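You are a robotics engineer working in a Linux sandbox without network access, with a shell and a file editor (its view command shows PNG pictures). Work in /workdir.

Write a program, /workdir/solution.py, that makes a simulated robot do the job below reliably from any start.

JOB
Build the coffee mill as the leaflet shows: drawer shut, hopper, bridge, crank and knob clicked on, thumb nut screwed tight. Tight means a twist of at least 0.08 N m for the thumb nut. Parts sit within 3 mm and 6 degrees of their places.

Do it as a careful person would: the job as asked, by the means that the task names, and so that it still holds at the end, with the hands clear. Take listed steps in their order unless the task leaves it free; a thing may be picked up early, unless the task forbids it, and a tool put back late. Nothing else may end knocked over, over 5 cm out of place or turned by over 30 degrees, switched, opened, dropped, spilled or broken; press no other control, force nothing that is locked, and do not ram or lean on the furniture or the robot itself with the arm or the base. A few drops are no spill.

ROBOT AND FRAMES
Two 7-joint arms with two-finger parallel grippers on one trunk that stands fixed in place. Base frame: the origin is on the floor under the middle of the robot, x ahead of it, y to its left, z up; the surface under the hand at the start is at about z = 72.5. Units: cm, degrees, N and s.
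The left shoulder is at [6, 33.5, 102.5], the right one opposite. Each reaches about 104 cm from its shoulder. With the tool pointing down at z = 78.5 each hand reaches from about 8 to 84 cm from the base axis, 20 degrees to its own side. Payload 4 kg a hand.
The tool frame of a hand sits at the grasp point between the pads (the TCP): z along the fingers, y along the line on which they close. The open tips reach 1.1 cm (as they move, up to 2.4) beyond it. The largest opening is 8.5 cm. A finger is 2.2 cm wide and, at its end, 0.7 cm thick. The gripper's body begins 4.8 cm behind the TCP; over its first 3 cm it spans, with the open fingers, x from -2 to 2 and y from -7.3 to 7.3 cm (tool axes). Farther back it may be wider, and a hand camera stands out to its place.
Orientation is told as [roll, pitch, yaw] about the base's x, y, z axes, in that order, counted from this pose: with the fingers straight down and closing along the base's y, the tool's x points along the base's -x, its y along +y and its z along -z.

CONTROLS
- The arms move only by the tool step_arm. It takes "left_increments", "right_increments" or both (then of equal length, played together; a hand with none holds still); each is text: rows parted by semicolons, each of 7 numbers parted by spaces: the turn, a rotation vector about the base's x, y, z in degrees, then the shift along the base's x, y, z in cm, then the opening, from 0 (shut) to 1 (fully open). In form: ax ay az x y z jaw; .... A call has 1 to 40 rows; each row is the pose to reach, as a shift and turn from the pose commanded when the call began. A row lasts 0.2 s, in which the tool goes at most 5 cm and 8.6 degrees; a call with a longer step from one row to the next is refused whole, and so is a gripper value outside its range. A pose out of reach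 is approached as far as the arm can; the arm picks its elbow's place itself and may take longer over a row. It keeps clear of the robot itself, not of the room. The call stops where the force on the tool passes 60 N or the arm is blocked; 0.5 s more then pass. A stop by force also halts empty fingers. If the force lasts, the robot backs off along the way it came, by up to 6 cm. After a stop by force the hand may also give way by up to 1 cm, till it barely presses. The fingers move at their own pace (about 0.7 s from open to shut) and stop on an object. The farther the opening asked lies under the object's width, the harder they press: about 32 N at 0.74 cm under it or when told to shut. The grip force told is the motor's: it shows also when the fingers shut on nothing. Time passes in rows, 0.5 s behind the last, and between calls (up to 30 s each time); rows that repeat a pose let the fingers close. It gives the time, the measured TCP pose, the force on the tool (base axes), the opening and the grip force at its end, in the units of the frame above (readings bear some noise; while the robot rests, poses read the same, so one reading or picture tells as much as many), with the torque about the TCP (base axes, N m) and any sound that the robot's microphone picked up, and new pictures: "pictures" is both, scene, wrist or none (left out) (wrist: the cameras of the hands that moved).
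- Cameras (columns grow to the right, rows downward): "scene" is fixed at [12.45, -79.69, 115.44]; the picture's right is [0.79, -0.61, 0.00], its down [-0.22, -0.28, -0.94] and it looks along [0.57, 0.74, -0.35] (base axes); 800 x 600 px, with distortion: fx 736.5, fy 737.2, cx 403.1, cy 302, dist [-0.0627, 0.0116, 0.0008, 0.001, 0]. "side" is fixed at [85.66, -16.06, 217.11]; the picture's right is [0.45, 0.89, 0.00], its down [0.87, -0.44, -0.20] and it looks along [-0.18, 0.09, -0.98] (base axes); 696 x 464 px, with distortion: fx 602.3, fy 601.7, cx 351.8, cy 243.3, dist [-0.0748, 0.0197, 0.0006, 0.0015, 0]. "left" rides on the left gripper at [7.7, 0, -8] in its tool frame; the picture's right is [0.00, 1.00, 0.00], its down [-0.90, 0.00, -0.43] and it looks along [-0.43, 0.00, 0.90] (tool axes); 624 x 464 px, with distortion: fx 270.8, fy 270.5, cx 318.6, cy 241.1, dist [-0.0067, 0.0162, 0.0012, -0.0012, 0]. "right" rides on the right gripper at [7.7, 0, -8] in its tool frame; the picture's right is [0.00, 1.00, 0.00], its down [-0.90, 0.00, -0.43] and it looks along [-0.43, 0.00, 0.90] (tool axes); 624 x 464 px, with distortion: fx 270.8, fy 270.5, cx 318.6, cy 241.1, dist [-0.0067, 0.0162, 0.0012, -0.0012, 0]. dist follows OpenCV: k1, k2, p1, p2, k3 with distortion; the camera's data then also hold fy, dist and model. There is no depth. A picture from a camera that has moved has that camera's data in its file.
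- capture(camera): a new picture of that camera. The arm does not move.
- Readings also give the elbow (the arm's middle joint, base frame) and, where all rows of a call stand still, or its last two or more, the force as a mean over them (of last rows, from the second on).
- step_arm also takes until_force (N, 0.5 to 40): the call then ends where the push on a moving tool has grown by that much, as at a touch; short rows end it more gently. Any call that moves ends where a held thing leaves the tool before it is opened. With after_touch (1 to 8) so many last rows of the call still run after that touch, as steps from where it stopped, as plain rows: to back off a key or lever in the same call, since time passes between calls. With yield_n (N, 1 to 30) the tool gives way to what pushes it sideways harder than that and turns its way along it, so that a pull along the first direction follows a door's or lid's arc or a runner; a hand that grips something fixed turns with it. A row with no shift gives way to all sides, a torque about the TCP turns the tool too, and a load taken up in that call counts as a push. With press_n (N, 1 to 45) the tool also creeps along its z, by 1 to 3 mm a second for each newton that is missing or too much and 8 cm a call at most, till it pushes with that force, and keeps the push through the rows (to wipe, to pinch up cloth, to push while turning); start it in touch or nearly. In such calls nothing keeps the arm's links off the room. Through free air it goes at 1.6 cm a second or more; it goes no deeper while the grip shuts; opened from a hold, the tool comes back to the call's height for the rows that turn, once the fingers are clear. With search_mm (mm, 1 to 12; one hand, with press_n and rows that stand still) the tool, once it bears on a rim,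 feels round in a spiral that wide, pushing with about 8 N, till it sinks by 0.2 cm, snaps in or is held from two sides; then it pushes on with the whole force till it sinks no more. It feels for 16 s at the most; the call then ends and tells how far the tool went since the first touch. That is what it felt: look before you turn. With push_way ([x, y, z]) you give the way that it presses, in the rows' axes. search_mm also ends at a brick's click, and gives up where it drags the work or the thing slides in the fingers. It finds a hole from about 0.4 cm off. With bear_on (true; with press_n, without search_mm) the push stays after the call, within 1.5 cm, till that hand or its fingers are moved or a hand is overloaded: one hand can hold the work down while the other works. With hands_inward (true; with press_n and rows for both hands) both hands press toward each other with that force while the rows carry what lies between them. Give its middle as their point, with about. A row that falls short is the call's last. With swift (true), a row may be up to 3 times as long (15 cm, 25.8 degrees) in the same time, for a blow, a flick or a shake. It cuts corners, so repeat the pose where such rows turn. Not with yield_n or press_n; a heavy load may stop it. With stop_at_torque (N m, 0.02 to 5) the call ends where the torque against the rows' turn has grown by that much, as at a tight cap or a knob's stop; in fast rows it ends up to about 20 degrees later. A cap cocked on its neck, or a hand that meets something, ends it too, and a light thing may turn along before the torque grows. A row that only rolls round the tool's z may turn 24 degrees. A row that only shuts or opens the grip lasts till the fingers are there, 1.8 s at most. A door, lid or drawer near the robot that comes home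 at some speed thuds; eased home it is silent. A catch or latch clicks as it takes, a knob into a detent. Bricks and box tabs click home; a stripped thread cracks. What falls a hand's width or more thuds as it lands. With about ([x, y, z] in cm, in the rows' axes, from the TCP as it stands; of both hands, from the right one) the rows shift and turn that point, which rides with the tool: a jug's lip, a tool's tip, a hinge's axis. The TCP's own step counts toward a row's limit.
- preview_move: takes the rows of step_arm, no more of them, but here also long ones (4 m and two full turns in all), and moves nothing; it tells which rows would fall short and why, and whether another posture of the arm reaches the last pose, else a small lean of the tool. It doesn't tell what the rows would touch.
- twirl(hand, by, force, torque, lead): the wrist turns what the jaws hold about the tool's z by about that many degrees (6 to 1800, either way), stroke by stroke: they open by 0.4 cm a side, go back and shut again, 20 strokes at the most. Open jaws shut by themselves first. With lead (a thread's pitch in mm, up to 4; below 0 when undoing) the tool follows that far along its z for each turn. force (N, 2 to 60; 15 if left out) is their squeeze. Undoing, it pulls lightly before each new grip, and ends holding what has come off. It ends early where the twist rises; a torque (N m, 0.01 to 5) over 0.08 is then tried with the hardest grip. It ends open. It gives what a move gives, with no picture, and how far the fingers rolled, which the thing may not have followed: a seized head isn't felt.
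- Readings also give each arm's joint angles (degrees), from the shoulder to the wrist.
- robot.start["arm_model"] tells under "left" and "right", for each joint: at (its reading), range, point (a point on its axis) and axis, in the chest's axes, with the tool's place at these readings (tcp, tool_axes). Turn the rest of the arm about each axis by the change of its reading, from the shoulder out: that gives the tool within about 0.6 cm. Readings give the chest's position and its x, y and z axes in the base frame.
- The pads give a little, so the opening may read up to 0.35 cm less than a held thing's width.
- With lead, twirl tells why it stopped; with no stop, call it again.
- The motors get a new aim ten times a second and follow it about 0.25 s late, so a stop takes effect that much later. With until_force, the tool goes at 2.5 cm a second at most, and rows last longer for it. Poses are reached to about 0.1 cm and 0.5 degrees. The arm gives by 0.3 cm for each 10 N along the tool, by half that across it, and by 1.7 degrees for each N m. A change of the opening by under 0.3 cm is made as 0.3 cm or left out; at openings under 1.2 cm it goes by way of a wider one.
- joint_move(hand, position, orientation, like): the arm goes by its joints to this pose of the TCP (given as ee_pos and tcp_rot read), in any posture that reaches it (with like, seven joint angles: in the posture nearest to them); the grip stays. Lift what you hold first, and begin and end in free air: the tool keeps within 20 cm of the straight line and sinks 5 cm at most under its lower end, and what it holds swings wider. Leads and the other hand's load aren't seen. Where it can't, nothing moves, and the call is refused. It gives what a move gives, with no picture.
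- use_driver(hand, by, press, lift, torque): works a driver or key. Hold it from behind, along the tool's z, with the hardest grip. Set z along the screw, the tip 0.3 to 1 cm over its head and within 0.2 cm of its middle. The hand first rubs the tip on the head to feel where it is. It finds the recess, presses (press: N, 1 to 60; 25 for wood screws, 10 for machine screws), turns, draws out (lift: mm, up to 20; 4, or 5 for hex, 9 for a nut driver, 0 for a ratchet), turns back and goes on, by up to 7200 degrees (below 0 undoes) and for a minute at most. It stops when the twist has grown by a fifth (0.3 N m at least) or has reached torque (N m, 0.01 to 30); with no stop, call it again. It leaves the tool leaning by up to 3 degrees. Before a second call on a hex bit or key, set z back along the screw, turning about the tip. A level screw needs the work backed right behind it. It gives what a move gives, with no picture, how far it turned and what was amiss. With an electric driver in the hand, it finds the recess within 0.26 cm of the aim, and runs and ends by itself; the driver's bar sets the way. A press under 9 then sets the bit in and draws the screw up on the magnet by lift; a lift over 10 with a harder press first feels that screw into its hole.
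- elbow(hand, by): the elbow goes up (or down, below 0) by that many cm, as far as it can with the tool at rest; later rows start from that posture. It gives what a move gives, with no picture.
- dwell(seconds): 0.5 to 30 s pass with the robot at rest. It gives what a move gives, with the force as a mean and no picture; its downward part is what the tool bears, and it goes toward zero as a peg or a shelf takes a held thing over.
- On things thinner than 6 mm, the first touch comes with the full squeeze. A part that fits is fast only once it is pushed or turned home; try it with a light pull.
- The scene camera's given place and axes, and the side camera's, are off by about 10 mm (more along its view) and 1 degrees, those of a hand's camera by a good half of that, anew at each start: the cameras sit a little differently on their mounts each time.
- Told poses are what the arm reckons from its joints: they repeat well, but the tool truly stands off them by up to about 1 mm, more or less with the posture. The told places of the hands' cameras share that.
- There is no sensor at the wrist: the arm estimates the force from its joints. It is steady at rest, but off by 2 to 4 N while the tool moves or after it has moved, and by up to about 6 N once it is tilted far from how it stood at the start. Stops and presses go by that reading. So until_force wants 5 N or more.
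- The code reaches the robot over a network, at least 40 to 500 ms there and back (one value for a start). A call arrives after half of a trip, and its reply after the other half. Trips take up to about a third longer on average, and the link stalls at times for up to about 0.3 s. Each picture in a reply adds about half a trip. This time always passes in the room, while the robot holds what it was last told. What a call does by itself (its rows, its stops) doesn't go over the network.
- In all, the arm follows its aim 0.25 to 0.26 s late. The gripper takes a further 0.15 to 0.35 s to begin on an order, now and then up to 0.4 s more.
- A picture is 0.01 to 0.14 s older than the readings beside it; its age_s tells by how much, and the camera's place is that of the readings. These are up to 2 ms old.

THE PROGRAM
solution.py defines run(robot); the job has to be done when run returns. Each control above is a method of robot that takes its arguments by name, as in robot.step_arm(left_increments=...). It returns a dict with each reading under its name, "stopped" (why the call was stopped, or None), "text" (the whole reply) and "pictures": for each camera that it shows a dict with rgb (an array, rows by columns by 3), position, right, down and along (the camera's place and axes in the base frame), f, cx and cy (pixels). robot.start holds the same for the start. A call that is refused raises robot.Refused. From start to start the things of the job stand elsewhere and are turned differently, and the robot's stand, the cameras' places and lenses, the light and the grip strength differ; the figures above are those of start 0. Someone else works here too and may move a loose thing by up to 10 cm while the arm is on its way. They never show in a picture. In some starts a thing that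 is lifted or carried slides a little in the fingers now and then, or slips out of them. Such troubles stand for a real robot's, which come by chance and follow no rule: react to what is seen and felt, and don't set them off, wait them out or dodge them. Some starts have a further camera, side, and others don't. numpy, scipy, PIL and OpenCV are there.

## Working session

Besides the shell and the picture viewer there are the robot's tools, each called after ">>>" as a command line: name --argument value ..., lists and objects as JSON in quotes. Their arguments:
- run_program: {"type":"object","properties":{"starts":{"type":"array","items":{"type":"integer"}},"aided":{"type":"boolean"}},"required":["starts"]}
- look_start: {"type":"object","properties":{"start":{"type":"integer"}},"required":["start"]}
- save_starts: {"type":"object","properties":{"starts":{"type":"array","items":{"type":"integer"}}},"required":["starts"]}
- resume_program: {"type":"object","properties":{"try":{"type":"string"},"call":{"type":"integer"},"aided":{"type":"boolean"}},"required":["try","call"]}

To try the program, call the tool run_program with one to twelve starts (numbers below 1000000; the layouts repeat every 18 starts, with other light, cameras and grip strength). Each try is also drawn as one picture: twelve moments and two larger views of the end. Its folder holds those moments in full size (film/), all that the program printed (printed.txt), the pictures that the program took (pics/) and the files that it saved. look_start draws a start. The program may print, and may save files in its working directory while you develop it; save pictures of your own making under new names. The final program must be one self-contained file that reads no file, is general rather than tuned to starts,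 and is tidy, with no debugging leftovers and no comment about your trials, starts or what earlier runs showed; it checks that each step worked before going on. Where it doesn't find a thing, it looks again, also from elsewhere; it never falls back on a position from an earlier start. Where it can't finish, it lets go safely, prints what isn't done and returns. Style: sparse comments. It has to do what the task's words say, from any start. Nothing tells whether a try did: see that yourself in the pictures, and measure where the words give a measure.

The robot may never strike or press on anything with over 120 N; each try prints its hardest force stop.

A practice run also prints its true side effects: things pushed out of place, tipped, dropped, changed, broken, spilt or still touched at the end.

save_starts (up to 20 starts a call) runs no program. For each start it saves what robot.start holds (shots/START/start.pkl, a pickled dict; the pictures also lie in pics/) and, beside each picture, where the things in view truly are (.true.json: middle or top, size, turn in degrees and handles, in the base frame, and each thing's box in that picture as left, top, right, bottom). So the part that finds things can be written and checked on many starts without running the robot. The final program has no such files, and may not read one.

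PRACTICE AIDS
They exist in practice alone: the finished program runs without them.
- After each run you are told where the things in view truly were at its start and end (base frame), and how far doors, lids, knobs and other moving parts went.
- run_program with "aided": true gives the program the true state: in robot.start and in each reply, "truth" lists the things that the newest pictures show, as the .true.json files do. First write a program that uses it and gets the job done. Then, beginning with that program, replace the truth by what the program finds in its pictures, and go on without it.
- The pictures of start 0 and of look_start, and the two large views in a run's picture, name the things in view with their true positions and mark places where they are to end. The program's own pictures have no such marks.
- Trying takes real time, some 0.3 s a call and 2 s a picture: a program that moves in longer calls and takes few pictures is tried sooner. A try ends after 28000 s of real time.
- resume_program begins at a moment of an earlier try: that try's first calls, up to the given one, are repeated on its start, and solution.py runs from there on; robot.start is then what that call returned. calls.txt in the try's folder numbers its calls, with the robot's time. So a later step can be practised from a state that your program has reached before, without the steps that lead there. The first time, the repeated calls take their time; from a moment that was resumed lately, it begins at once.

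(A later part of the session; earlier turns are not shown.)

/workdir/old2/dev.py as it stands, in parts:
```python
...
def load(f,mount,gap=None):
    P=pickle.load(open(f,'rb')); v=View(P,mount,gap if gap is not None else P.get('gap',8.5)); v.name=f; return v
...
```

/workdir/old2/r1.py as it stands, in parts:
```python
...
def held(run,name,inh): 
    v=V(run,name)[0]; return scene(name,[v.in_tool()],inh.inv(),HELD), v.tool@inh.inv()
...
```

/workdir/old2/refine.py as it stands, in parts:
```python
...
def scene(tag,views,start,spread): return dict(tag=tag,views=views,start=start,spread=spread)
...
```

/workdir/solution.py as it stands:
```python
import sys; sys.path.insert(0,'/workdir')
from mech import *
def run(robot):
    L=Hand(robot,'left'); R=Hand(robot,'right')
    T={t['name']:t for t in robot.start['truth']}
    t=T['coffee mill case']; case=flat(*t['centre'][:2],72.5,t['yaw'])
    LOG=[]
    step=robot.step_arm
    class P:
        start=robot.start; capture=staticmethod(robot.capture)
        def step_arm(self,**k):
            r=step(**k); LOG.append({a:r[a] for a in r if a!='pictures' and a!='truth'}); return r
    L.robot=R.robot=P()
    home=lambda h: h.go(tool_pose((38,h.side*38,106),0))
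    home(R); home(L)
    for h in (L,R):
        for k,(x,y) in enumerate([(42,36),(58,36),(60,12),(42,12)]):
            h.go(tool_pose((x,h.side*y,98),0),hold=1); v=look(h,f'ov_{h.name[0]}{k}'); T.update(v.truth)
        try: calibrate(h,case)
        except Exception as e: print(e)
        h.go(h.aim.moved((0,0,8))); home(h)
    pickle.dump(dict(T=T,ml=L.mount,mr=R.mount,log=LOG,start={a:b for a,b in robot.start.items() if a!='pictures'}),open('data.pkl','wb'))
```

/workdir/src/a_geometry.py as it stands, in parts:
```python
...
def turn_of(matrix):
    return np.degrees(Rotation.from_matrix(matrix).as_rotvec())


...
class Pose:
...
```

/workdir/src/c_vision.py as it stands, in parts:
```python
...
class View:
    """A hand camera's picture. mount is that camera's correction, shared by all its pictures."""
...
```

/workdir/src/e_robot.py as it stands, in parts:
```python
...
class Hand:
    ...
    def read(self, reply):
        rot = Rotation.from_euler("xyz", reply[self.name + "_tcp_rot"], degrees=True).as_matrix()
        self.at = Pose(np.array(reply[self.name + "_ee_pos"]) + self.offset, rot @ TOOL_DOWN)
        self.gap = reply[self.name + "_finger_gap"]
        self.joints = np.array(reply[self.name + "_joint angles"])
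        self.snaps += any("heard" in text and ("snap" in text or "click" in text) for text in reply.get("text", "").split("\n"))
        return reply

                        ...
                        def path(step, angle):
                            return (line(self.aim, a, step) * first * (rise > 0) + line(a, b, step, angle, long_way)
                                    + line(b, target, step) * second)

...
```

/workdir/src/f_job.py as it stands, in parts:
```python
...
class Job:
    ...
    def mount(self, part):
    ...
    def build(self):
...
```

```bash
cd /workdir && cat src/f_job.py
```

```text
from e_robot import *


# ---------------------------------------------------------------- the job

SURE = 0.42
WHOLE_TABLE = grid(np.arange(30, 90, 10), np.arange(-55, 60, 10))


class Job:
    def __init__(self, robot):
        self.robot = robot
        self.parts = make_parts()
        self.case, self.drawer, self.ring, self.spindle, self.hopper, self.bridge, self.collar, self.crank, self.nut, self.knob = self.parts
        self.scene = Scene(self.parts)
        self.left, self.right = self.hands = [Hand(robot, name, self.scene) for name in ("left", "right")]
        self.mill, self.done = [self.case], []
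        self.chance, self.boldness = np.random.default_rng(0), 0.0

    def use(self, hand):
        (self.right if hand is self.left else self.left).park()
        return hand

    def nearer(self, thing, divide=None):
        return self.left if thing.middle[1] > (self.case.pose.p[1] if divide is None else divide) else self.right

    # ------------------------------------------------------------ looking

    def overview(self):
        views = []
        for hand in sorted(self.hands, key=lambda h: h.parked):
            self.use(hand)
            for x, y in ((42, 36), (58, 36), (60, 12), (42, 12)):
                hand.travel(tool_pose((x, hand.side * y, TABLE + 25.5)), OPEN)
                views.append(hand.look())
        return views

    def take_stock(self):
        views = self.overview()
        for thing in self.parts + self.scene.boards:
            thing.pose = None
        for thing in [self.case] + self.scene.boards:
            found = self.scene.detect(thing, views, WHOLE_TABLE[(WHOLE_TABLE[:, 0] > 35) & (np.abs(WHOLE_TABLE[:, 1]) < 40)], thing.rests[:1])
            if not found:
                raise Trouble("the case and the boards were not all seen")
            thing.pose = flat(*found[0][0].p[:2], TABLE, found[0][0].yaw)
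        close = self.calibrate()
        self.find_front(views + close)
        for thing in self.scene.boards:
            thing.pose = fit(thing.shape, thing.pose, views, LEVEL)
        for part in sorted(self.parts[1:], key=lambda p: -p.shape.radius):
            tiles = WHOLE_TABLE[part.side * (WHOLE_TABLE[:, 1] - self.case.pose.p[1]) > -2]
            found = self.scene.detect(part, views, tiles, part.rests[:1], TABLE + 0.5 * (part is self.spindle))
            part.pose = found[0][0] if found else None
            if part is self.spindle and part.pose:
                self.scene.socket.pose = flat(*part.pose.p[:2], TABLE + 1.0)

    def calibrate(self):
        """Corrects both cameras' mounts from views of the case's lid."""
        seen = []
        for hand in sorted(self.hands, key=lambda h: h.parked):
            views = self.use(hand).survey(self.case.pose @ (0, 0, 8.2), 18, ((2, 0, -22), (0, 0, 0), (6, 90, 0), (0, 90, 22), (0, 180, 0)))
            before, pose = hand.mount.copy(), self.case.pose
            for reaches in ((24, 16, 10, 6, 4, 3), (8, 5, 3, 2, 2, 1.5, 1.5)):
                pose = fit(LID, pose, views, LEVEL, reaches, calibrate=True)
            if len(views) < 4 or match(LID, pose, views) < 0.45:
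                hand.mount[:] = before
                raise Trouble("the case is not where it was seen")
            self.case.pose = pose
            seen += views
        return seen

    def find_front(self, views):
        """Turns the case's pose so that its front is the face with the label, or else the face that was seen least."""
        def evidence(pose):
            label, outward = pose @ LABEL, -pose.R[:, 1]
            facing = [view for view in views if unit(view.told.p - label.mean(0)) @ outward > 0.2]
            hits, shown = sum((view.coloured(GILT, label).sum(1) for view in facing), np.zeros(2))
            return (hits - 0.25 * shown) / (shown + 30)

        self.case.pose = max((self.case.pose @ spin(angle) for angle in self.case.spins(90)), key=evidence)

    def follow_mill(self, views):
        """Measures the case anew, and moves what is on it along. Returns how far that was."""
        old = self.case.pose
        views = self.scene.open_views(views, old @ (0, 0, 6), [self.case] + [hand.load for hand in self.hands])
        pose = fit(LID, old, views, LEVEL, (8, 5, 3, 2, 1.5))
        if match(LID, pose, views) < 0.35:
            starts = search(LID, [old @ spin(a) for a in span(45, 5)], grid(span(12, 0.5), span(12, 0.5), [0]), views, 4, 5, 1.5)
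            pose, score = best_fit(LID, [old] + starts, views, LEVEL)
            if score < 0.35:
                raise Trouble("the mill is not where it was")
        for part in self.mill:
            part.pose = pose @ old.inv() @ part.pose
        return norm(pose.p - old.p)

    def inspect(self, hand, part, guess):
        middle = guess @ part.shape.middle
        views = self.scene.open_views(hand.survey(middle, 14 + 1.2 * part.shape.radius), middle, [part, self.scene.socket])
        return *self.scene.refine(part, guess, views), views

    def guesses(self, part):
        """Places to look for the part: where it was, then round there, then all over the table."""
        if part.pose:
            yield part.pose
            centre = np.array([*np.clip(part.middle[:2], (30, -55), (80, 55)), TABLE])
            views = self.use(self.nearer(part)).survey(centre, 33, ((0, 15, 12), (0, 105, 0), (0, 195, 12)))
            for pose, _ in self.scene.detect(part, views, centre[:2] + grid(span(20, 10), span(20, 10)), part.rests)[:2]:
                yield pose
        views = self.overview()
        for pose, _ in self.scene.detect(part, views, WHOLE_TABLE, part.rests)[:4]:
            yield pose

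    def find(self, part):
        """Leaves the part's pose measured, and gives the hand that saw it and its views."""
        best = 0.3, None, None
        for guess in self.guesses(part):
            hand = self.use(self.nearer(Thing(part.shape, guess)))
            try:
                pose, score, views = self.inspect(hand, part, guess)
            except Trouble:
                continue
            if score > best[0]:
                best = score, pose, (hand, views)
            if score > SURE:
                break
        part.pose = best[1]
        if not part.pose:
            raise Trouble(f"the {part.name} was not found")
        return best[2]

    # ------------------------------------------------------------ picking up and setting down

    def ranked(self, options):
        return sorted(options, key=lambda option: option[0] + self.boldness * self.chance.random())

    def plan(self, hand, part, places):
        """The easiest grip that works both where the part lies and at one of the places, each a list of poses."""
        def fits(tool, gap, skip):
            return hand.room(tool, part.width, [part]) > 0 and hand.room(tool, gap, skip) > 0

        opening, options = min(OPEN, part.width + part.spread), []
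        grips = [(cost + (180 - (part.pose @ grip).tilt) / 30, grip) for cost, grip in part.grips()]
        for cost, grip in self.ranked(grips):
            if options and cost > min(option[0] for option in options) - 1.2:
                break
            tool = part.pose @ grip
            if not fits(tool, opening, [part]) or min(hand.room(tool.backed(d), opening, [part]) for d in (2, 4, 6)) < 0.1:
                continue
            cost += hand.arm.strain(tool, tool.backed(5)) + 0.3 * self.scene.exposure(tool @ hand_points(opening)[0])
            cost += max(0, 0.6 - hand.room(tool.backed(1), opening, [part])) * 2
            if cost < np.inf and not (options and cost > min(option[0] for option in options) - 0.4):
                for strain, place in self.ranked([(hand.arm.strain(*(p @ grip for p in place)), place) for place in places]):
                    if strain < np.inf and all(fits(p @ grip, min(OPEN, part.width + 1.2), [part]) for p in place):
                        options.append((cost + strain, grip, place))
                        break
        return self.ranked(options)[0][1:] if options else (None, None)

    def pick(self, hand, part, grip, views):
        opening = min(OPEN, part.width + part.spread)
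        above = part.pose @ grip
        hand.travel(hand.free_spot(above, -above.R[:, 2], opening, 5), opening)
        last = self.scene.open_views([hand.look()], part.middle, [part, self.scene.socket])
        again = fit(part.shape, part.pose, last, LEVEL)
        if match(part.shape, again, last) < 0.2 or norm(again @ part.shape.middle - part.middle) > 0.6:
            raise Trouble(f"the {part.name} has moved")
        tool = part.pose @ grip
        hand.run(line(hand.aim, tool.backed(1), 1.2) + line(tool.backed(1), tool, 0.35), until_force=8)
        if norm(hand.at.p - tool.p) > 0.35:
            raise Trouble(f"the fingers met something on the way to the {part.name}")
        hand.grip(0)
        if abs(hand.gap - part.width) > 0.45:
            raise Trouble(f"the fingers did not get hold of the {part.name}")
        hand.load, hand.held, part.origin = part, grip.inv(), part.pose
        hand.withdraw(UP, 0.7)

    def put_down(self, hand, pose):
        tool = pose @ hand.held.inv()
        hand.travel(hand.free_spot(tool, UP, hand.gap))
        hand.go(tool.raised(-0.05), 0.3, until_force=7)
        hand.release()

    def check_grip(self, hand, view):
        """Measures how the load lies in the fingers."""
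        shape, views, pivot = hand.load.shape, [view.in_tool()], (0, 0, tip_reach(hand.gap) - 0.6)
        held = fit(shape, hand.held, views, GRIPPED, (4, 3, 2, 1.5), pivot)
        slid = search(shape, [hand.held.turned((0, a, 0), pivot) for a in span(24, 2)], grid(span(1, 0.1), [0], span(1.2, 0.1)), views, 2, 3, 0.2)
        other, score = best_fit(shape, [held] + slid, views, GRIPPED, pivot)
        if score < 0.18:
            raise Trouble(f"the {hand.load.name} has shifted in the fingers")
        hand.held = other if score > match(shape, held, views) + 0.06 else held

    # ------------------------------------------------------------ the case

    def bench_cost(self, pose):
        """How poor a place this is for building, with the case's front to the robot."""
        foot = pose @ grid(span(6.5, 1.3), span(6.5, 1.3), [0.5])
        lane = pose @ grid(span(4.5, 1.5), np.arange(-21, -6, 1.5), [2.5])
        high = [hand.arm.strain(tool_pose(pose @ (0, 0, 24), 70 * hand.side)) for hand in self.hands]
        flat_things = [thing for thing in self.scene.things if thing not in self.scene.boards]
        rooms = [min(-thing.shape.depth(thing.pose.inv() @ points).max() for thing in self.scene.known(skip))
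                 for points, skip in ((foot, flat_things), (np.concatenate([foot, lane]), [self.case, *self.scene.boards]))]
        if rooms[0] < 0.3 or rooms[1] < 1.0:
            return np.inf
        return 2 * max(high) + 0.3 * max(0, 1.5 - rooms[0]) + 0.2 * max(0, 7 - rooms[1]) + abs(wrap(pose.yaw + 90)) / 40

    def place_case(self):
        case, boards = self.case, np.array([board.pose.p for board in self.scene.boards])
        spots = grid(boards[:, 0].mean() + np.arange(-6, 10, 1.5), boards[:, 1].mean() + span(9, 1.5))
        benches = sorted(((self.bench_cost(flat(x, y, TABLE, -90)), x, y) for x, y in spots))
        for _ in range(4):
            if abs(wrap(case.pose.yaw + 90)) < 12 and self.bench_cost(case.pose) < benches[0][0] + 0.6:
                return
            hand = self.use(self.nearer(case, 0))
            views = hand.survey(case.pose @ (0, 0, 8.2), 20, ((0, 90, 0),))
            self.follow_mill(views)
            grip, place = self.plan(hand, case, [[flat(*benches[0][1:], TABLE, -90)]])
            if not grip:
                raise Trouble("the case cannot be taken")
            self.pick(hand, case, grip, views)
            self.put_down(hand, place[0])
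            self.find_front(self.calibrate())
        raise Trouble("the case does not stand right")

    # ------------------------------------------------------------ fitting parts

    def seat(self, part, out=0.0):
        """Where the part belongs, or that far out from there."""
        pose = self.case.pose @ Pose(part.seat + np.multiply(part.way, out))
        if part in (self.nut, self.knob):
            return flat(*(self.crank.pose @ (part.seat[0], 0, 1.2))[:2], pose.p[2], pose.yaw)
        if part in (self.collar, self.crank) or part is self.bridge and out > 1:
            axis = self.spindle.pose @ (0, 0, min(11, pose.p[2] + 0.5 - self.spindle.pose.p[2]))
            return flat(*axis[:2], pose.p[2], pose.yaw)
        return pose

    def lower(self, hand, part, angle):
        """Brings the held part to its seat, feeling for the way where it catches."""
        def tool(out):
            return self.seat(part, out) @ spin(angle) @ hand.held.inv()

        def out_now():
            return (self.seat(part).inv() @ hand.at @ hand.held).p @ part.way

        stages = [part.entry + 0.4] + {self.bridge: [1.8, 0.9, -0.1], self.drawer: [4.5]}.get(part, [-0.1])
        hand.go(tool(stages[0]), 0.6)
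        for _ in range(3):
            rows = [hand.aim]
            for out in stages[1:]:
                if out < out_now():
                    rows += line(rows[-1], tool(out), 0.4 if part is self.drawer else 0.18)
            hand.run(rows, until_force=7)
            before = out_now()
            if before < part.slack or part is self.drawer:
                break
            hand.play([hand.aim] * 3, press_n=9, search_mm=4, push_way=[0, 0, -1])
            if not part.slack < out_now() < before - 0.15:
                break
        return out_now() < part.slack

    def insert(self, hand, part, angle):
        for _ in range(4):
            hand.travel(self.seat(part, part.entry + 2) @ spin(angle) @ hand.held.inv())
            view = hand.look()
            self.check_grip(hand, view)
            if part is not self.drawer and self.follow_mill([view.without([(part.shape, view.tool @ hand.held)])]) > 1:
                continue
            if self.lower(hand, part, angle):
                hand.release()
                return self.mill.append(part)
            hand.go(self.seat(part, part.entry + 2) @ spin(angle) @ hand.held.inv(), 0.6)
        raise Trouble(f"the {part.name} does not go in")

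    def fetch(self, part):
        hand, views = self.find(part)
        places = [[self.seat(part, out) @ spin(angle) for out in (part.slack, part.entry + 2)] for angle in part.spins(20)]
        grip, place = self.plan(hand, part, places)
        if not grip:
            raise Trouble(f"the {part.name} cannot be taken as it lies")
        self.pick(hand, part, grip, views)
        self.insert(hand, part, place[0].yaw - self.seat(part).yaw)
        return hand

    def set_tips(self, hand, point, gap, yaws):
        """Brings the finger tips straight down to the point."""
        tools = [tool_pose(point + UP * tip_reach(gap), yaw) for yaw in yaws]
        tool = min(tools, key=lambda t: hand.arm.strain(t) + norm(turn_of(t.R @ hand.aim.R.T)) / 200 + 9 * (hand.room(t.raised(0.3), gap) < 0))
        hand.travel(hand.free_spot(tool, UP, gap), gap)
        hand.go(tool, 0.6, until_force=8)

    def press_home(self, hand, part):
        gap, height = part.snap
        self.set_tips(hand, part.pose @ (0, 0, height) + UP * 0.4, gap, part.pose.yaw + np.arange(0, 360, 180 if part.period else 15))
        for force in (18, 27, 36, 44):
            if not hand.snaps:
                hand.play([hand.aim] * 6, press_n=force)
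        hand.withdraw()

    def shut_drawer(self, hand):
        tips = self.drawer.pose @ (0, -2.9 - 1.1 - 0.8, 1.2)
        self.set_tips(hand, tips, 0.0, self.case.pose.yaw + np.array([90, 270]))
        home = self.case.pose @ (0, self.drawer.seat[1] - 2.9 - 1.1 + 0.25, 0)
        hand.go(Pose((*home[:2], hand.aim.p[2]), hand.aim.R), 0.3, until_force=12)
        hand.go(hand.aim.moved(-1.5 * self.case.pose.R[:, 1]), 1.0)
        self.drawer.pose = self.seat(self.drawer)
        hand.withdraw()

    def screw_nut(self):
        """The right hand bars the crank while the left one turns the nut."""
        bar = flat(*self.crank.pose.p, self.crank.pose.yaw) @ tool_pose((7.6, -2.1, 0), 0, (60, 0, 0)).turned((0, 0, 90), (7.6, -2.1, 0))
        bar = bar.backed(tip_reach(0))
        self.use(self.left)
        self.follow_mill([self.left.look_at(self.nut.middle, 17, 30, 0) or self.left.look()])
        self.left.park()
        self.right.travel(bar.backed(4), 0.0)
        self.right.go(bar, 1.0, until_force=8)
        self.set_tips(self.left, np.array([*self.nut.pose.p[:2], self.seat(self.nut).p[2] + 0.75]), 3.6, [60])
        tight = False
        for _ in range(5):
            reply = self.left.read(self.robot.twirl(hand="left", by=720, force=15, torque=0.15, lead=1.0))
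            tight = "torque" in (reply["stopped"] or "")
            if tight:
                break
        self.left.aim, self.left.jaw = self.left.at, self.left.gap
        self.left.withdraw()
        self.right.go(self.right.aim.moved(-0.5 * self.crank.pose.R[:, 1]).backed(4), 1.0)
        return tight

    def measure(self, hand, part):
        """Looks at the mill and tells whether the part sits in its place."""
        seat = self.seat(part)
        angles = ((0, 0, -20), (0, 40, -10)) if part is self.drawer else ((0, 15, 0), (0, 115, 0))
        views = hand.survey(seat @ (0, 0, part.shape.high[2]), 19, angles)
        self.follow_mill(views)
        seat = self.seat(part)
        start = seat @ spin(wrap(part.pose.yaw - seat.yaw + 45, 180) - 45 if part is self.bridge else 0)
        shape = {self.drawer: DRAWER.piece(1, -3, 0), self.ring: RING.piece(2, 1.9, 4), self.spindle: SHAFT}.get(part, part.shape)
        if part is self.spindle:
            pose, score = self.measure_lean(views)
        else:
            pose, score = best_fit(shape, [start, part.pose, start.moved(self.case.pose.R @ part.way * 0.7)], views, (1, 1, 1, 10, 10, 20))
            if part in (self.hopper, self.bridge, self.collar):
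                self.spindle.pose = self.measure_lean(views)[0]
        part.pose = pose
        limit = 0.3 if part is not self.nut else 0.9
        return score > 0.22 and norm(pose.p - seat.p) < limit and pose.tilt < 6

    def measure_lean(self, views):
        foot = self.case.pose @ Pose(self.spindle.seat)
        shape = TIP if self.bridge in self.mill else SHAFT
        most = 1.5 if self.bridge in self.mill else 6
        leaning = [foot.turned((a, b, 0), foot.p) for a, b in grid(span(most, most / 4), span(most, most / 4))]
        starts = search(shape, leaning, np.zeros((1, 3)), views, 2, 3, 0.2)
        return best_fit(shape, [foot] + starts, views, (0.01, 0.01, 0.01, 3, 3, 0.1), foot.p)

    def mount(self, part):
        hand = self.right if part.side < 0 else self.left
        if part not in self.mill:
            hand = self.fetch(part)
        self.use(hand)
        if part is self.drawer:
            self.shut_drawer(hand)
        if part.snap:
            self.press_home(hand, part)
        snapped = hand.snaps > 0
        if not self.measure(hand, part) and not snapped:
            self.mill.remove(part)
            raise Trouble(f"the {part.name} is not in its place")
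        if part.snap and not snapped:
            raise Trouble(f"the {part.name} has not clicked")
        if part is self.nut and not self.screw_nut():
            raise Trouble("the nut is not tight")

    # ------------------------------------------------------------ the whole

    def recover(self):
        for hand in self.hands:
            try:
                if hand.load:
                    self.put_down(hand, hand.load.origin)
            except Trouble:
                if hand.load:
                    hand.go(hand.aim.raised(TABLE - hand.aim.p[2]), 0.6, until_force=7)
                    hand.release()
            if not hand.parked:
                hand.grip(min(OPEN, hand.gap + 1.5))
                hand.withdraw()

    def persist(self, step, *args, tries=6):
        for attempt in range(tries):
            self.boldness = 0.4 * attempt
            try:
                step(*args)
                return True
            except Trouble as trouble:
                print(f"{trouble}; trying again")
                self.recover()
        return False

    def build(self):
        if self.persist(self.take_stock, tries=3) and self.persist(self.place_case):
            for part in self.parts[1:]:
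                for hand in self.hands:
                    hand.snaps = 0
                if not self.persist(self.mount, part):
                    break
                self.done.append(part)
        for hand in self.hands:
            hand.park()
        missing = [part.name for part in self.parts[1:] if part not in self.done]
        print("Not done: " + ", ".join(missing) if missing else "The coffee mill is built.")


def run(robot):
    Job(robot).build()
```

```bash
cd /workdir && cat > build.py <<'EOF'
"""build.py [final] [RESUME=path]: joins src/ into solution.py"""
import sys, glob, re
text = ""
for f in sorted(glob.glob("/workdir/src/[a-z]_*.py")):
    body = open(f).read()
    body = re.sub(r"^from [a-z]_\w+ import \*\n", "", body)
    text += body
if "final" not in sys.argv:
    tail = open("/workdir/devtail.py").read()
    for a in sys.argv[1:]:
        if "=" in a:
            k, v = a.split("=", 1)
            tail = tail.replace(f"{k} = None", f"{k} = {v!r}")
    text += "\n\n" + tail
open("/workdir/solution.py", "w").write(text)
compile(text, "solution.py", "exec")
print(len(text.split("\n")), "lines")
EOF
cat > devtail.py <<'EOF'
import pickle, time, traceback, os
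RESUME = None
HOOK = None
LOG = open("log.txt", "w", buffering=1)
DEPTH = [0]
STATE = {"n": 0, "truth": {}, "t": 0}
TRUE_NAMES = {}


def log(*a):
    LOG.write("  " * DEPTH[0] + " ".join(str(x) for x in a) + "\n")


def fmt(v):
    if isinstance(v, Pose):
        return f"<{v.p[0]:.2f} {v.p[1]:.2f} {v.p[2]:.2f} y{v.yaw:.1f} t{v.tilt:.1f}>"
    if isinstance(v, (Part, Hand)):
        return v.name
    if isinstance(v, View):
        return f"V{getattr(v, 'n', '')}"
    if isinstance(v, (list, tuple)):
        return "[" + " ".join(fmt(x) for x in v[:5]) + ("..]" if len(v) > 5 else "]")
    if isinstance(v, np.ndarray):
        return str(np.round(v, 2).tolist()) if v.size < 8 else "arr"
    if isinstance(v, (float, np.floating)):
        return f"{v:.2f}"
    if isinstance(v, (Shape, Thing)):
        return type(v).__name__
    return str(v)[:60]


class Proxy:
    def __init__(self, robot, start):
        self._r, self.start, self.Refused = robot, start, robot.Refused

    def __getattr__(self, name):
        f = getattr(self._r, name)

        def call(**kw):
            STATE["n"] += 1
            n = STATE["n"]
            hand = kw.get("hand") or kw.get("camera") or ("left" if "left_increments" in kw else "right")
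            short = {k: (v.count(";") + 1 if k.endswith("increments") else v) for k, v in kw.items() if k not in ("hand", "camera", "like", "orientation", "position")}
            try:
                r = f(**kw)
            except Exception as e:
                log(f"#{n} {name} {short} REFUSED {e}")
                raise
            STATE["t"] = r.get("t")
            if r.get("truth"):
                for item in r["truth"]:
                    STATE["truth"][item.get("name")] = item
            if r.get("pictures"):
                pickle.dump({"pictures": r["pictures"], "truth": r.get("truth"), "gap": r.get(hand + "_finger_gap")}, open(f"p{n:03d}.pkl", "wb"))
            notes = [l for l in r["text"].split("\n") if any(w in l for w in ("heard", "left the tool", "out of reach", "rolled", "felt", "since the first", "sank", "went"))]
            if name == "capture":
                log(f"#{n} capture {hand} t={r.get('t')}", *notes)
            else:
                log(f"#{n} {name} {hand} {list(short.values())[0] if name == 'step_arm' else ''} {[(k, v) for k, v in short.items() if not k.endswith('increments')] or ''} t={r.get('t')}",
                    r.get(hand + "_ee_pos"), r.get(hand + "_tcp_rot"), "F", r.get(hand + "_wrist_force"), "gap", r.get(hand + "_finger_gap"),
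                    ("STOP " + r["stopped"]) if r.get("stopped") else "", *notes)
            return r
        return call


def trace(cls, name):
    f = getattr(cls, name)

    def wrapped(self, *a, **k):
        log(f"> {name}", *(fmt(x) for x in a))
        DEPTH[0] += 1
        t0 = time.process_time()
        try:
            r = f(self, *a, **k)
        except Trouble as e:
            DEPTH[0] -= 1
            log(f"! {name}: {e}")
            raise
        DEPTH[0] -= 1
        extra = ""
        part = next((x for x in a if isinstance(x, Part)), None)
        if part is not None and part.pose is not None:
            extra = "pose " + fmt(part.pose)
        if name == "check_grip":
            extra = "held " + fmt(a[0].held) + " " + fmt(turn_of(a[0].held.R))
        if name in ("calibrate", "find_front", "follow_mill"):
            extra = "case " + fmt(self.case.pose) + (" mounts " + " ".join(fmt(h.mount) for h in self.hands) if name == "calibrate" else "")
        if name == "take_stock":
            extra = " ".join(p.name + fmt(p.pose) for p in self.parts)
        log(f"< {name}", fmt(r) if r is not None else "", extra, f"cpu {time.process_time() - t0:.1f}")
        return r
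    setattr(cls, name, wrapped)


for _n in [n for n in vars(Job) if not n.startswith("_") and callable(vars(Job)[n]) and n not in ("use", "nearer", "ranked", "seat", "bench_cost", "guesses", "build", "persist", "other")]:
    trace(Job, _n)

_view_init = View.__init__


def _numbered(self, *a, **k):
    _view_init(self, *a, **k)
    self.n = STATE["n"]


View.__init__ = _numbered
_best_fit = best_fit


def best_fit(*a, **k):
    r = _best_fit(*a, **k)
    log("best_fit", fmt(r[0]), fmt(r[1]))
    return r


_mount = Job.mount


def _saving(self, part):
    if not os.path.exists(f"state_{part.name}.pkl"):
        state = {"n": STATE["n"], "start": {k: self.robot.start[k] for k in ("arm_model", "chest position", "chest axes")},
                 "poses": [t.pose and (t.pose.p, t.pose.R) for t in self.scene.things], "mill": [p.name for p in self.mill], "done": [p.name for p in self.done],
                 "hands": [(h.mount.copy(), h.offset.copy(), h.parked, (h.aim.p, h.aim.R), h.jaw) for h in self.hands]}
        pickle.dump(state, open(f"state_{part.name}.pkl", "wb"))
        log(f"STATE {part.name} at call {STATE['n']}")
    return _mount(self, part)


Job.mount = _saving


def run(robot):
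    start = dict(robot.start)
    if RESUME:
        state = pickle.load(open(RESUME, "rb"))
        start.update(state["start"])
        STATE["n"] = state["n"]
    job = Job(Proxy(robot, start))
    if RESUME:
        for thing, pose in zip(job.scene.things, state["poses"]):
            thing.pose = pose and Pose(*pose)
        job.mill = [p for p in job.parts if p.name in state["mill"]]
        job.done = [p for p in job.parts if p.name in state["done"]]
        for h, (m, o, parked, aim, jaw) in zip(job.hands, state["hands"]):
            h.mount[:], h.offset, h.parked, h.aim, h.jaw = m, o, parked, Pose(*aim), jaw
        job.take_stock = job.place_case = lambda: None
    try:
        if HOOK:
            exec(open(HOOK).read(), globals(), {"job": job})
        else:
            job.build()
    except Exception:
        log(traceback.format_exc())
        print(traceback.format_exc()[-1200:])
    print("calls", STATE["n"], "t", STATE["t"], "cpu", round(time.process_time()))
EOF
python - <<'EOF'
import re
p='/workdir/src/f_job.py'
s=open(p).read()
s=s.replace("""            for part in self.parts[1:]:
                for hand in self.hands:
                    hand.snaps = 0""","""            for part in [part for part in self.parts[1:] if part not in self.done]:
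                for hand in self.hands:
                    hand.snaps = 0""")
open(p,'w').write(s)
EOF
python build.py
```

```text
1401 lines
```

>>> run_program --starts '[47]' --aided true

```text
start 47: the program ran to its end; ended at 238 s after 115 calls; force stops 0; side effects: none; picture: runs/028_start47/film.png
truly, at the start (base frame, cm): coffee mill case middle [63.2, -2.6, 76.6], turned 44.0 degrees; grounds drawer middle [44.5, 17.6, 75.5], turned -143.0 degrees; burr ring middle [48.4, 34.2, 74.8], turned 38.0 degrees; burr spindle middle [68.8, 19.0, 79.1], turned -89.0 degrees; notched collar middle [42.0, -35.2, 73.7], turned -138.0 degrees; bean hopper middle [64.9, -21.4, 75.3], turned -126.0 degrees; bearing bridge middle [59.4, 27.0, 74.3], turned 26.0 degrees; mill crank middle [71.9, -35.0, 74.1], turned -121.0 degrees; thumb nut middle [48.9, -21.0, 74.2], turned -160.0 degrees; crank knob middle [48.1, -29.1, 74.5], turned -125.0 degrees; cream prep board middle [58.8, 24.4, 73.4], turned -89.0 degrees; green prep board middle [56.6, -29.7, 72.9], turned -97.0 degrees
truly, at the end (base frame, cm): coffee mill case middle [52.8, -4.1, 76.6], turned -90.0 degrees; grounds drawer middle [44.5, 17.6, 75.5], turned -143.0 degrees; burr ring middle [48.4, 34.2, 74.8], turned 38.0 degrees; burr spindle middle [68.8, 19.0, 79.1], turned -89.0 degrees; notched collar middle [42.0, -35.2, 73.7], turned -138.0 degrees; bean hopper middle [64.9, -21.4, 75.3], turned -126.0 degrees; bearing bridge middle [59.4, 27.0, 74.3], turned 26.0 degrees; mill crank middle [71.9, -35.0, 74.1], turned -121.0 degrees; thumb nut middle [48.9, -21.0, 74.2], turned -160.0 degrees; crank knob middle [48.1, -29.1, 74.5], turned -125.0 degrees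; green prep board middle [56.6, -29.7, 72.9], turned -97.0 degrees; cream prep board middle [58.8, 24.4, 73.4], turned -89.0 degrees; yellow beaker middle [68.5, -50.0, 76.9], turned -90.0 degrees
the drawer cannot be taken as it lies; trying again
the drawer cannot be taken as it lies; trying again
the drawer cannot be taken as it lies; trying again
the drawer cannot be taken as it lies; trying again
the drawer cannot be taken as it lies; trying again
the drawer cannot be taken as it lies; trying again
Not done: drawer, ring, spindle, hopper, bridge, collar, crank, nut, knob
calls 115 t 238.3 cpu 51
```

```bash
cd /workdir && cut -c1-260 runs/028_start47/log.txt | head -150
```

```text
> take_stock
  > overview
    #1 step_arm right 1  t=0.8 [43.26, -15.58, 105.81] [0.0, 0.0, 0.0] F [-0.1, -0.1, 0.0] gap 8.53 
    #2 joint_move right   t=4.6 [35.99, -41.98, 105.54] [0.0, -0.1, -70.2] F [0.2, -1.2, -1.5] gap 8.53 
    #3 step_arm left 5  t=6.3 [41.95, 36.04, 97.99] [0.0, 0.0, -0.1] F [2.0, -2.0, 0.9] gap 8.53 
    #4 capture left t=None
    #5 step_arm left 5  t=8.4 [58.19, 35.93, 97.96] [0.0, 0.1, -0.1] F [-1.5, 0.2, -0.3] gap 8.53 
    #6 capture left t=None
    #7 step_arm left 7  t=11.0 [60.0, 12.02, 97.98] [-0.2, -0.4, 0.5] F [1.8, 0.3, -0.9] gap 8.53 
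    #8 capture left t=None
    #9 step_arm left 5  t=13.0 [42.04, 12.06, 97.96] [0.1, 0.0, -0.1] F [1.4, 1.3, 0.6] gap 8.53 
    #10 capture left t=None
    #11 step_arm left 1  t=14.4 [42.05, 11.96, 101.55] [0.0, 0.0, -0.1] F [0.3, 2.3, -2.4] gap 8.53 
    #12 joint_move left   t=17.7 [35.97, 42.02, 105.49] [0.1, 0.1, 70.2] F [1.2, -1.1, 0.0] gap 8.53 
    #13 step_arm right 10  t=20.4 [42.06, -35.99, 97.95] [0.2, 0.1, 0.4] F [-1.1, -0.7, 0.3] gap 8.53 
    #14 capture right t=None
    #15 step_arm right 5  t=22.5 [57.95, -36.14, 98.01] [-0.1, 0.0, -0.2] F [-0.3, -1.1, -0.8] gap 8.53 
    #16 capture right t=None
    #17 step_arm right 7  t=25.1 [59.92, -12.05, 98.01] [-0.2, 0.0, 0.2] F [-0.6, 1.2, -0.9] gap 8.53 
    #18 capture right t=None
    #19 step_arm right 5  t=27.2 [42.04, -12.1, 98.13] [-0.2, -0.2, 0.2] F [0.3, -0.5, 0.7] gap 8.53 
    #20 capture right t=None
  < overview [V4 V6 V8 V10 V14..]  cpu 0.2
  > calibrate
    #21 step_arm right 6  t=48.7 [58.79, -2.97, 89.68] [-0.5, -22.1, 0.0] F [-0.7, 0.0, -0.2] gap 8.53 
    #22 capture right t=None
    #23 step_arm right 4  t=50.6 [63.31, -2.91, 88.95] [0.2, -0.1, 0.2] F [0.9, -0.6, 0.5] gap 8.53 
    #24 capture right t=None
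    #25 step_arm right 13  t=54.3 [63.36, -0.38, 94.46] [0.1, 0.0, -89.7] F [-0.9, -1.3, 0.1] gap 8.53 
    #26 capture right t=None
    #27 step_arm right 4  t=56.2 [63.45, -6.03, 88.4] [0.0, 21.7, -90.0] F [-0.8, -1.3, 0.0] gap 8.53 
    #28 capture right t=None
    #29 step_arm right 13  t=60.6 [63.39, -3.0, 88.78] [0.1, 0.0, -179.9] F [-0.1, -1.3, -0.1] gap 8.53 
    #30 capture right t=None
    #31 step_arm right 3  t=62.6 [63.34, -3.0, 101.59] [0.1, 0.1, -179.9] F [0.2, -1.6, 0.6] gap 8.53 
    #32 joint_move right   t=71.9 [36.04, -42.0, 105.44] [0.2, -0.1, -70.1] F [1.1, 0.7, 0.7] gap 8.53 
    #33 step_arm left 13  t=75.5 [58.8, -2.75, 89.61] [0.2, -22.1, -0.2] F [-0.1, -0.7, 0.0] gap 8.53 
    #34 capture left t=None
    #35 step_arm left 4  t=77.5 [63.42, -2.66, 88.97] [-0.5, -0.1, -0.1] F [0.0, 1.4, -1.7] gap 8.53 
    #36 capture left t=None
    #37 step_arm left 13  t=81.1 [63.36, -5.44, 94.36] [0.0, 0.0, 90.2] F [0.3, 1.1, -0.7] gap 8.53 
    #38 capture left t=None
    #39 step_arm left 4  t=83.4 [63.45, 0.37, 88.37] [0.2, 21.9, 90.1] F [-0.3, 0.2, -0.2] gap 8.53 
    #40 capture left t=None
    #41 step_arm left 13  t=87.1 [63.47, -2.79, 88.85] [-0.1, 0.3, -179.9] F [0.0, 2.0, -1.1] gap 8.53 
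    #42 capture left t=None
  < calibrate [V22 V24 V26 V28 V30..] case <63.30 -2.77 72.50 y44.7 t0.0> mounts [0.26, 0.59, 0.65, -1.17, 0.28, -0.78] [-0.32, 0.14, -0.06, -0.08, 0.66, -0.44] cpu 0.5
  > find_front [V4 V6 V8 V10 V14..]
  < find_front  case <63.30 -2.77 72.50 y44.7 t0.0> cpu 0.0
< take_stock  case<63.30 -2.77 72.50 y44.7 t0.0> drawer<42.59 20.07 73.20 y-142.7 t0.2> ring<48.21 34.24 73.06 y8.3 t1.2> spindle<68.82 19.15 73.32 y9.5 t1.7> hopper<65.01 -21.20 73.09 y3.0 t0.8> bridge<59.27 27.14 73.12 y25.9 t0.8> collar<42.06 -35.04 73.09 y
> place_case
  #43 step_arm left 4  t=113.4 [53.98, -2.79, 101.47] [-0.2, 0.1, -180.0] F [0.6, 0.3, 0.1] gap 8.53 
  #44 joint_move left   t=122.8 [35.97, 41.97, 105.52] [0.0, -0.2, 69.9] F [1.5, -0.1, 0.8] gap 8.53 
  #45 step_arm right 13  t=126.5 [63.25, -2.01, 90.81] [-0.3, 0.3, -89.9] F [-1.6, 0.7, -1.5] gap 8.53 
  #46 capture right t=None
  > follow_mill [V46]
  < follow_mill 0.10 case <63.34 -2.68 72.50 y44.1 t0.0> cpu 0.0
  > plan right case [[<52.43 -4.11 72.50 y-90.0 t0.0>]]
  < plan [<-4.05 0.00 8.75 y0.0 t180.0> [<52.43 -4.11 72.50 y-90.0 t0.0>]] pose <63.34 -2.68 72.50 y44.1 t0.0> cpu 0.0
  > pick right case <-4.05 0.00 8.75 y0.0 t180.0> [V46]
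    #47 step_arm right 7  t=129.1 [60.45, -5.61, 86.29] [0.2, -0.2, -45.6] F [0.1, -1.0, 0.2] gap 6.23 
    #48 capture right t=None
    #49 step_arm right 7 [('until_force', 8)] t=132.3 [60.45, -5.64, 81.22] [0.1, -0.1, -45.7] F [-0.8, -0.7, 1.1] gap 6.23 
    #50 step_arm right 1  t=133.7 [60.46, -5.61, 81.28] [0.2, -0.2, -45.8] F [0.0, -2.0, 1.9] gap 4.15 
    #51 step_arm right 3  t=135.1 [60.36, -5.55, 82.68] [-0.2, 0.0, -45.7] F [-0.4, -1.2, -6.3] gap 4.15 
  < pick  pose <63.34 -2.68 72.50 y44.1 t0.0> cpu 0.1
  > put_down right <52.43 -4.11 72.50 y-90.0 t0.0>
    #52 step_arm right 18  t=139.5 [52.5, -0.21, 82.75] [-0.2, -0.1, -179.6] F [0.3, -0.4, -6.7] gap 4.15 
    #53 step_arm right 6 [('until_force', 7)] t=141.4 [52.46, -0.16, 81.31] [0.2, -0.2, -180.0] F [0.0, 0.7, -3.5] gap 4.15 
    #54 step_arm right 1  t=142.8 [52.46, -0.16, 81.22] [0.2, -0.2, -180.0] F [-0.8, 0.5, -0.5] gap 5.25 
    #55 step_arm right 2  t=143.9 [52.42, -0.15, 84.26] [0.1, -0.2, 180.0] F [-0.1, 1.0, -0.8] gap 5.25 
  < put_down   cpu 0.1
  > calibrate
    #56 step_arm right 3  t=145.2 [52.5, -4.25, 89.02] [0.1, -0.2, 180.0] F [-0.2, 0.1, -0.8] gap 8.53 
    #57 capture right t=None
    #58 step_arm right 13  t=148.9 [52.47, -7.29, 88.38] [0.1, 21.8, -90.0] F [-1.5, 0.0, 0.0] gap 8.53 
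    #59 capture right t=None
    #60 step_arm right 4  t=150.9 [52.42, -1.54, 94.45] [-0.2, 0.3, -89.7] F [0.9, 0.4, -0.2] gap 8.53 
    #61 capture right t=None
    #62 step_arm right 13  t=154.8 [52.48, -4.19, 89.04] [0.3, 0.0, 0.0] F [-0.6, 0.3, -0.1] gap 8.53 
    #63 capture right t=None
    #64 step_arm right 4  t=156.7 [47.86, -4.19, 89.8] [-0.1, -22.2, 0.3] F [-1.0, -0.1, 0.2] gap 8.53 
    #65 capture right t=None
    #66 step_arm right 3  t=158.4 [47.83, -4.27, 101.56] [0.0, -22.1, 0.2] F [0.5, 0.3, 0.1] gap 8.53 
    #67 joint_move right   t=162.7 [36.01, -41.99, 105.46] [0.0, 0.0, -70.1] F [0.2, 1.1, -0.2] gap 8.53 
    #68 step_arm left 13  t=166.2 [47.93, -3.97, 89.64] [0.2, -21.7, 0.3] F [0.3, 0.8, 0.8] gap 8.53 
    #69 capture left t=None
    #70 step_arm left 4  t=168.1 [52.49, -3.98, 88.98] [-0.2, 0.0, -0.1] F [-0.1, 0.2, 0.7] gap 8.53 
    #71 capture left t=None
    #72 step_arm left 13  t=171.8 [52.53, -6.49, 94.42] [0.0, -0.1, 90.0] F [0.2, 0.3, -3.1] gap 8.53 
    #73 capture left t=None
    #74 step_arm left 4  t=173.7 [52.51, -0.95, 88.33] [-0.2, 21.9, 90.1] F [0.7, -0.1, 0.1] gap 8.53 
    #75 capture left t=None
    #76 step_arm left 13  t=177.4 [52.55, -4.0, 88.91] [-0.1, -0.1, -179.6] F [2.3, 0.8, -0.4] gap 8.53 
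    #77 capture left t=None
  < calibrate [V57 V59 V61 V63 V65..] case <52.36 -4.01 72.55 y-91.3 t0.3> mounts [0.26, 0.56, 0.69, -1.37, 0.09, 0.88] [-0.4, 0.16, -0.11, -0.09, 0.9, -0.32] cpu 0.7
  > find_front [V57 V59 V61 V63 V65..]
  < find_front  case <52.36 -4.01 72.55 y-91.3 t0.3> cpu 0.0
< place_case   cpu 1.5
STATE drawer at call 77
> mount drawer
  > fetch drawer
    > find drawer
      > inspect left drawer <42.59 20.07 73.20 y-142.7 t0.2>
        #78 step_arm left 7  t=180.0 [46.25, 15.85, 88.36] [-0.1, 0.0, 134.9] F [1.1, -1.3, 0.6] gap 8.53 
        #79 capture left t=None
        #80 step_arm left 16  t=184.4 [42.27, 16.99, 88.42] [0.0, 0.3, 15.2] F [0.5, -0.2, -0.8] gap 8.53 
        #81 capture left t=None
        best_fit <42.57 20.23 73.27 y-143.9 t0.2> 0.63
      < inspect [<42.57 20.22 73.30 y-144.0 t0.0> 0.63 [V79 V81]] pose <42.59 20.07 73.20 y-142.7 t0.2> cpu 1.1
    < find [left [V79 V81]] pose <42.57 20.22 73.30 y-144.0 t0.0> cpu 1.1
    > plan left drawer [[<42.31 -3.77 73.79 y-91.3 t0.3> <35.61 -3.61 73.81 y-91.3 t0.3>]]
    < plan [None None] pose <42.57 20.22 73.30 y-144.0 t0.0> cpu 0.0
  ! fetch: the drawer cannot be taken as it lies
! mount: the drawer cannot be taken as it lies
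> recover
  #82 step_arm left 1  t=186.7 [42.27, 16.99, 88.42] [0.0, 0.3, 15.3] F [0.6, -0.2, -0.8] gap 8.53 
  #83 step_arm left 1  t=187.6 [42.33, 16.96, 89.35] [0.0, 0.3, 15.3] F [-1.0, 0.2, -1.5] gap 8.53 
< recover   cpu 0.0
> mount drawer
  > fetch drawer
    > find drawer
      > inspect left drawer <42.57 20.22 73.30 y-144.0 t0.0>
        #84 step_arm left 2  t=188.8 [42.22, 17.05, 88.43] [0.2, -0.2, 14.9] F [-0.3, 0.4, -1.2] gap 8.53 
        #85 capture left t=None
        #86 step_arm left 17  t=193.2 [46.18, 16.08, 88.52] [-0.3, -0.1, 135.3] F [0.6, 0.2, -0.5] gap 8.53 
        #87 capture left t=None
        best_fit <42.56 20.22 73.30 y-144.0 t0.2> 0.63
      < inspect [<42.56 20.23 73.30 y-144.0 t0.0> 0.63 [V85 V87]] pose <42.57 20.22 73.30 y-144.0 t0.0> cpu 0.8
    < find [left [V85 V87]] pose <42.56 20.23 73.30 y-144.0 t0.0> cpu 0.8
    > plan left drawer [[<42.31 -3.77 73.79 y-91.3 t0.3> <35.61 -3.61 73.81 y-91.3 t0.3>]]
    < plan [None None] pose <42.56 20.23 73.30 y-144.0 t0.0> cpu 0.0
  ! fetch: the drawer cannot be taken as it lies
! mount: the drawer cannot be taken as it lies
> recover
  #88 step_arm left 1  t=195.3 [46.16, 16.08, 88.5] [-0.3, -0.1, 135.2] F [0.7, 0.1, -0.5] gap 8.53 
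  #89 step_arm left 1  t=196.2 [46.09, 16.03, 89.49] [-0.3, -0.1, 135.3] F [1.7, 0.2, -2.5] gap 8.53 
< recover   cpu 0.0
> mount drawer
  > fetch drawer
    > find drawer
      > inspect left drawer <42.56 20.23 73.30 y-144.0 t0.0>
        #90 step_arm left 2  t=197.4 [46.1, 15.94, 88.39] [-0.2, -0.1, 135.2] F [1.6, 1.0, 0.2] gap 8.53 
        #91 capture left t=None
        #92 step_arm left 17  t=201.9 [42.2, 17.04, 88.5] [0.0, 0.2, 14.9] F [0.4, -1.1, -0.6] gap 8.53 
        #93 capture left t=None
        best_fit <42.56 20.23 73.28 y-144.0 t0.1> 0.65
      < inspect [<42.56 20.23 73.30 y-144.0 t0.0> 0.65 [V91 V93]] pose <42.56 20.23 73.30 y-144.0 t0.0> cpu 0.8
    < find [left [V91 V93]] pose <42.56 20.23 73.30 y-144.0 t0.0> cpu 0.8
    > plan left drawer [[<42.31 -3.77 73.79 y-91.3 t0.3> <35.61 -3.61 73.81 y-91.3 t0.3>]]
```

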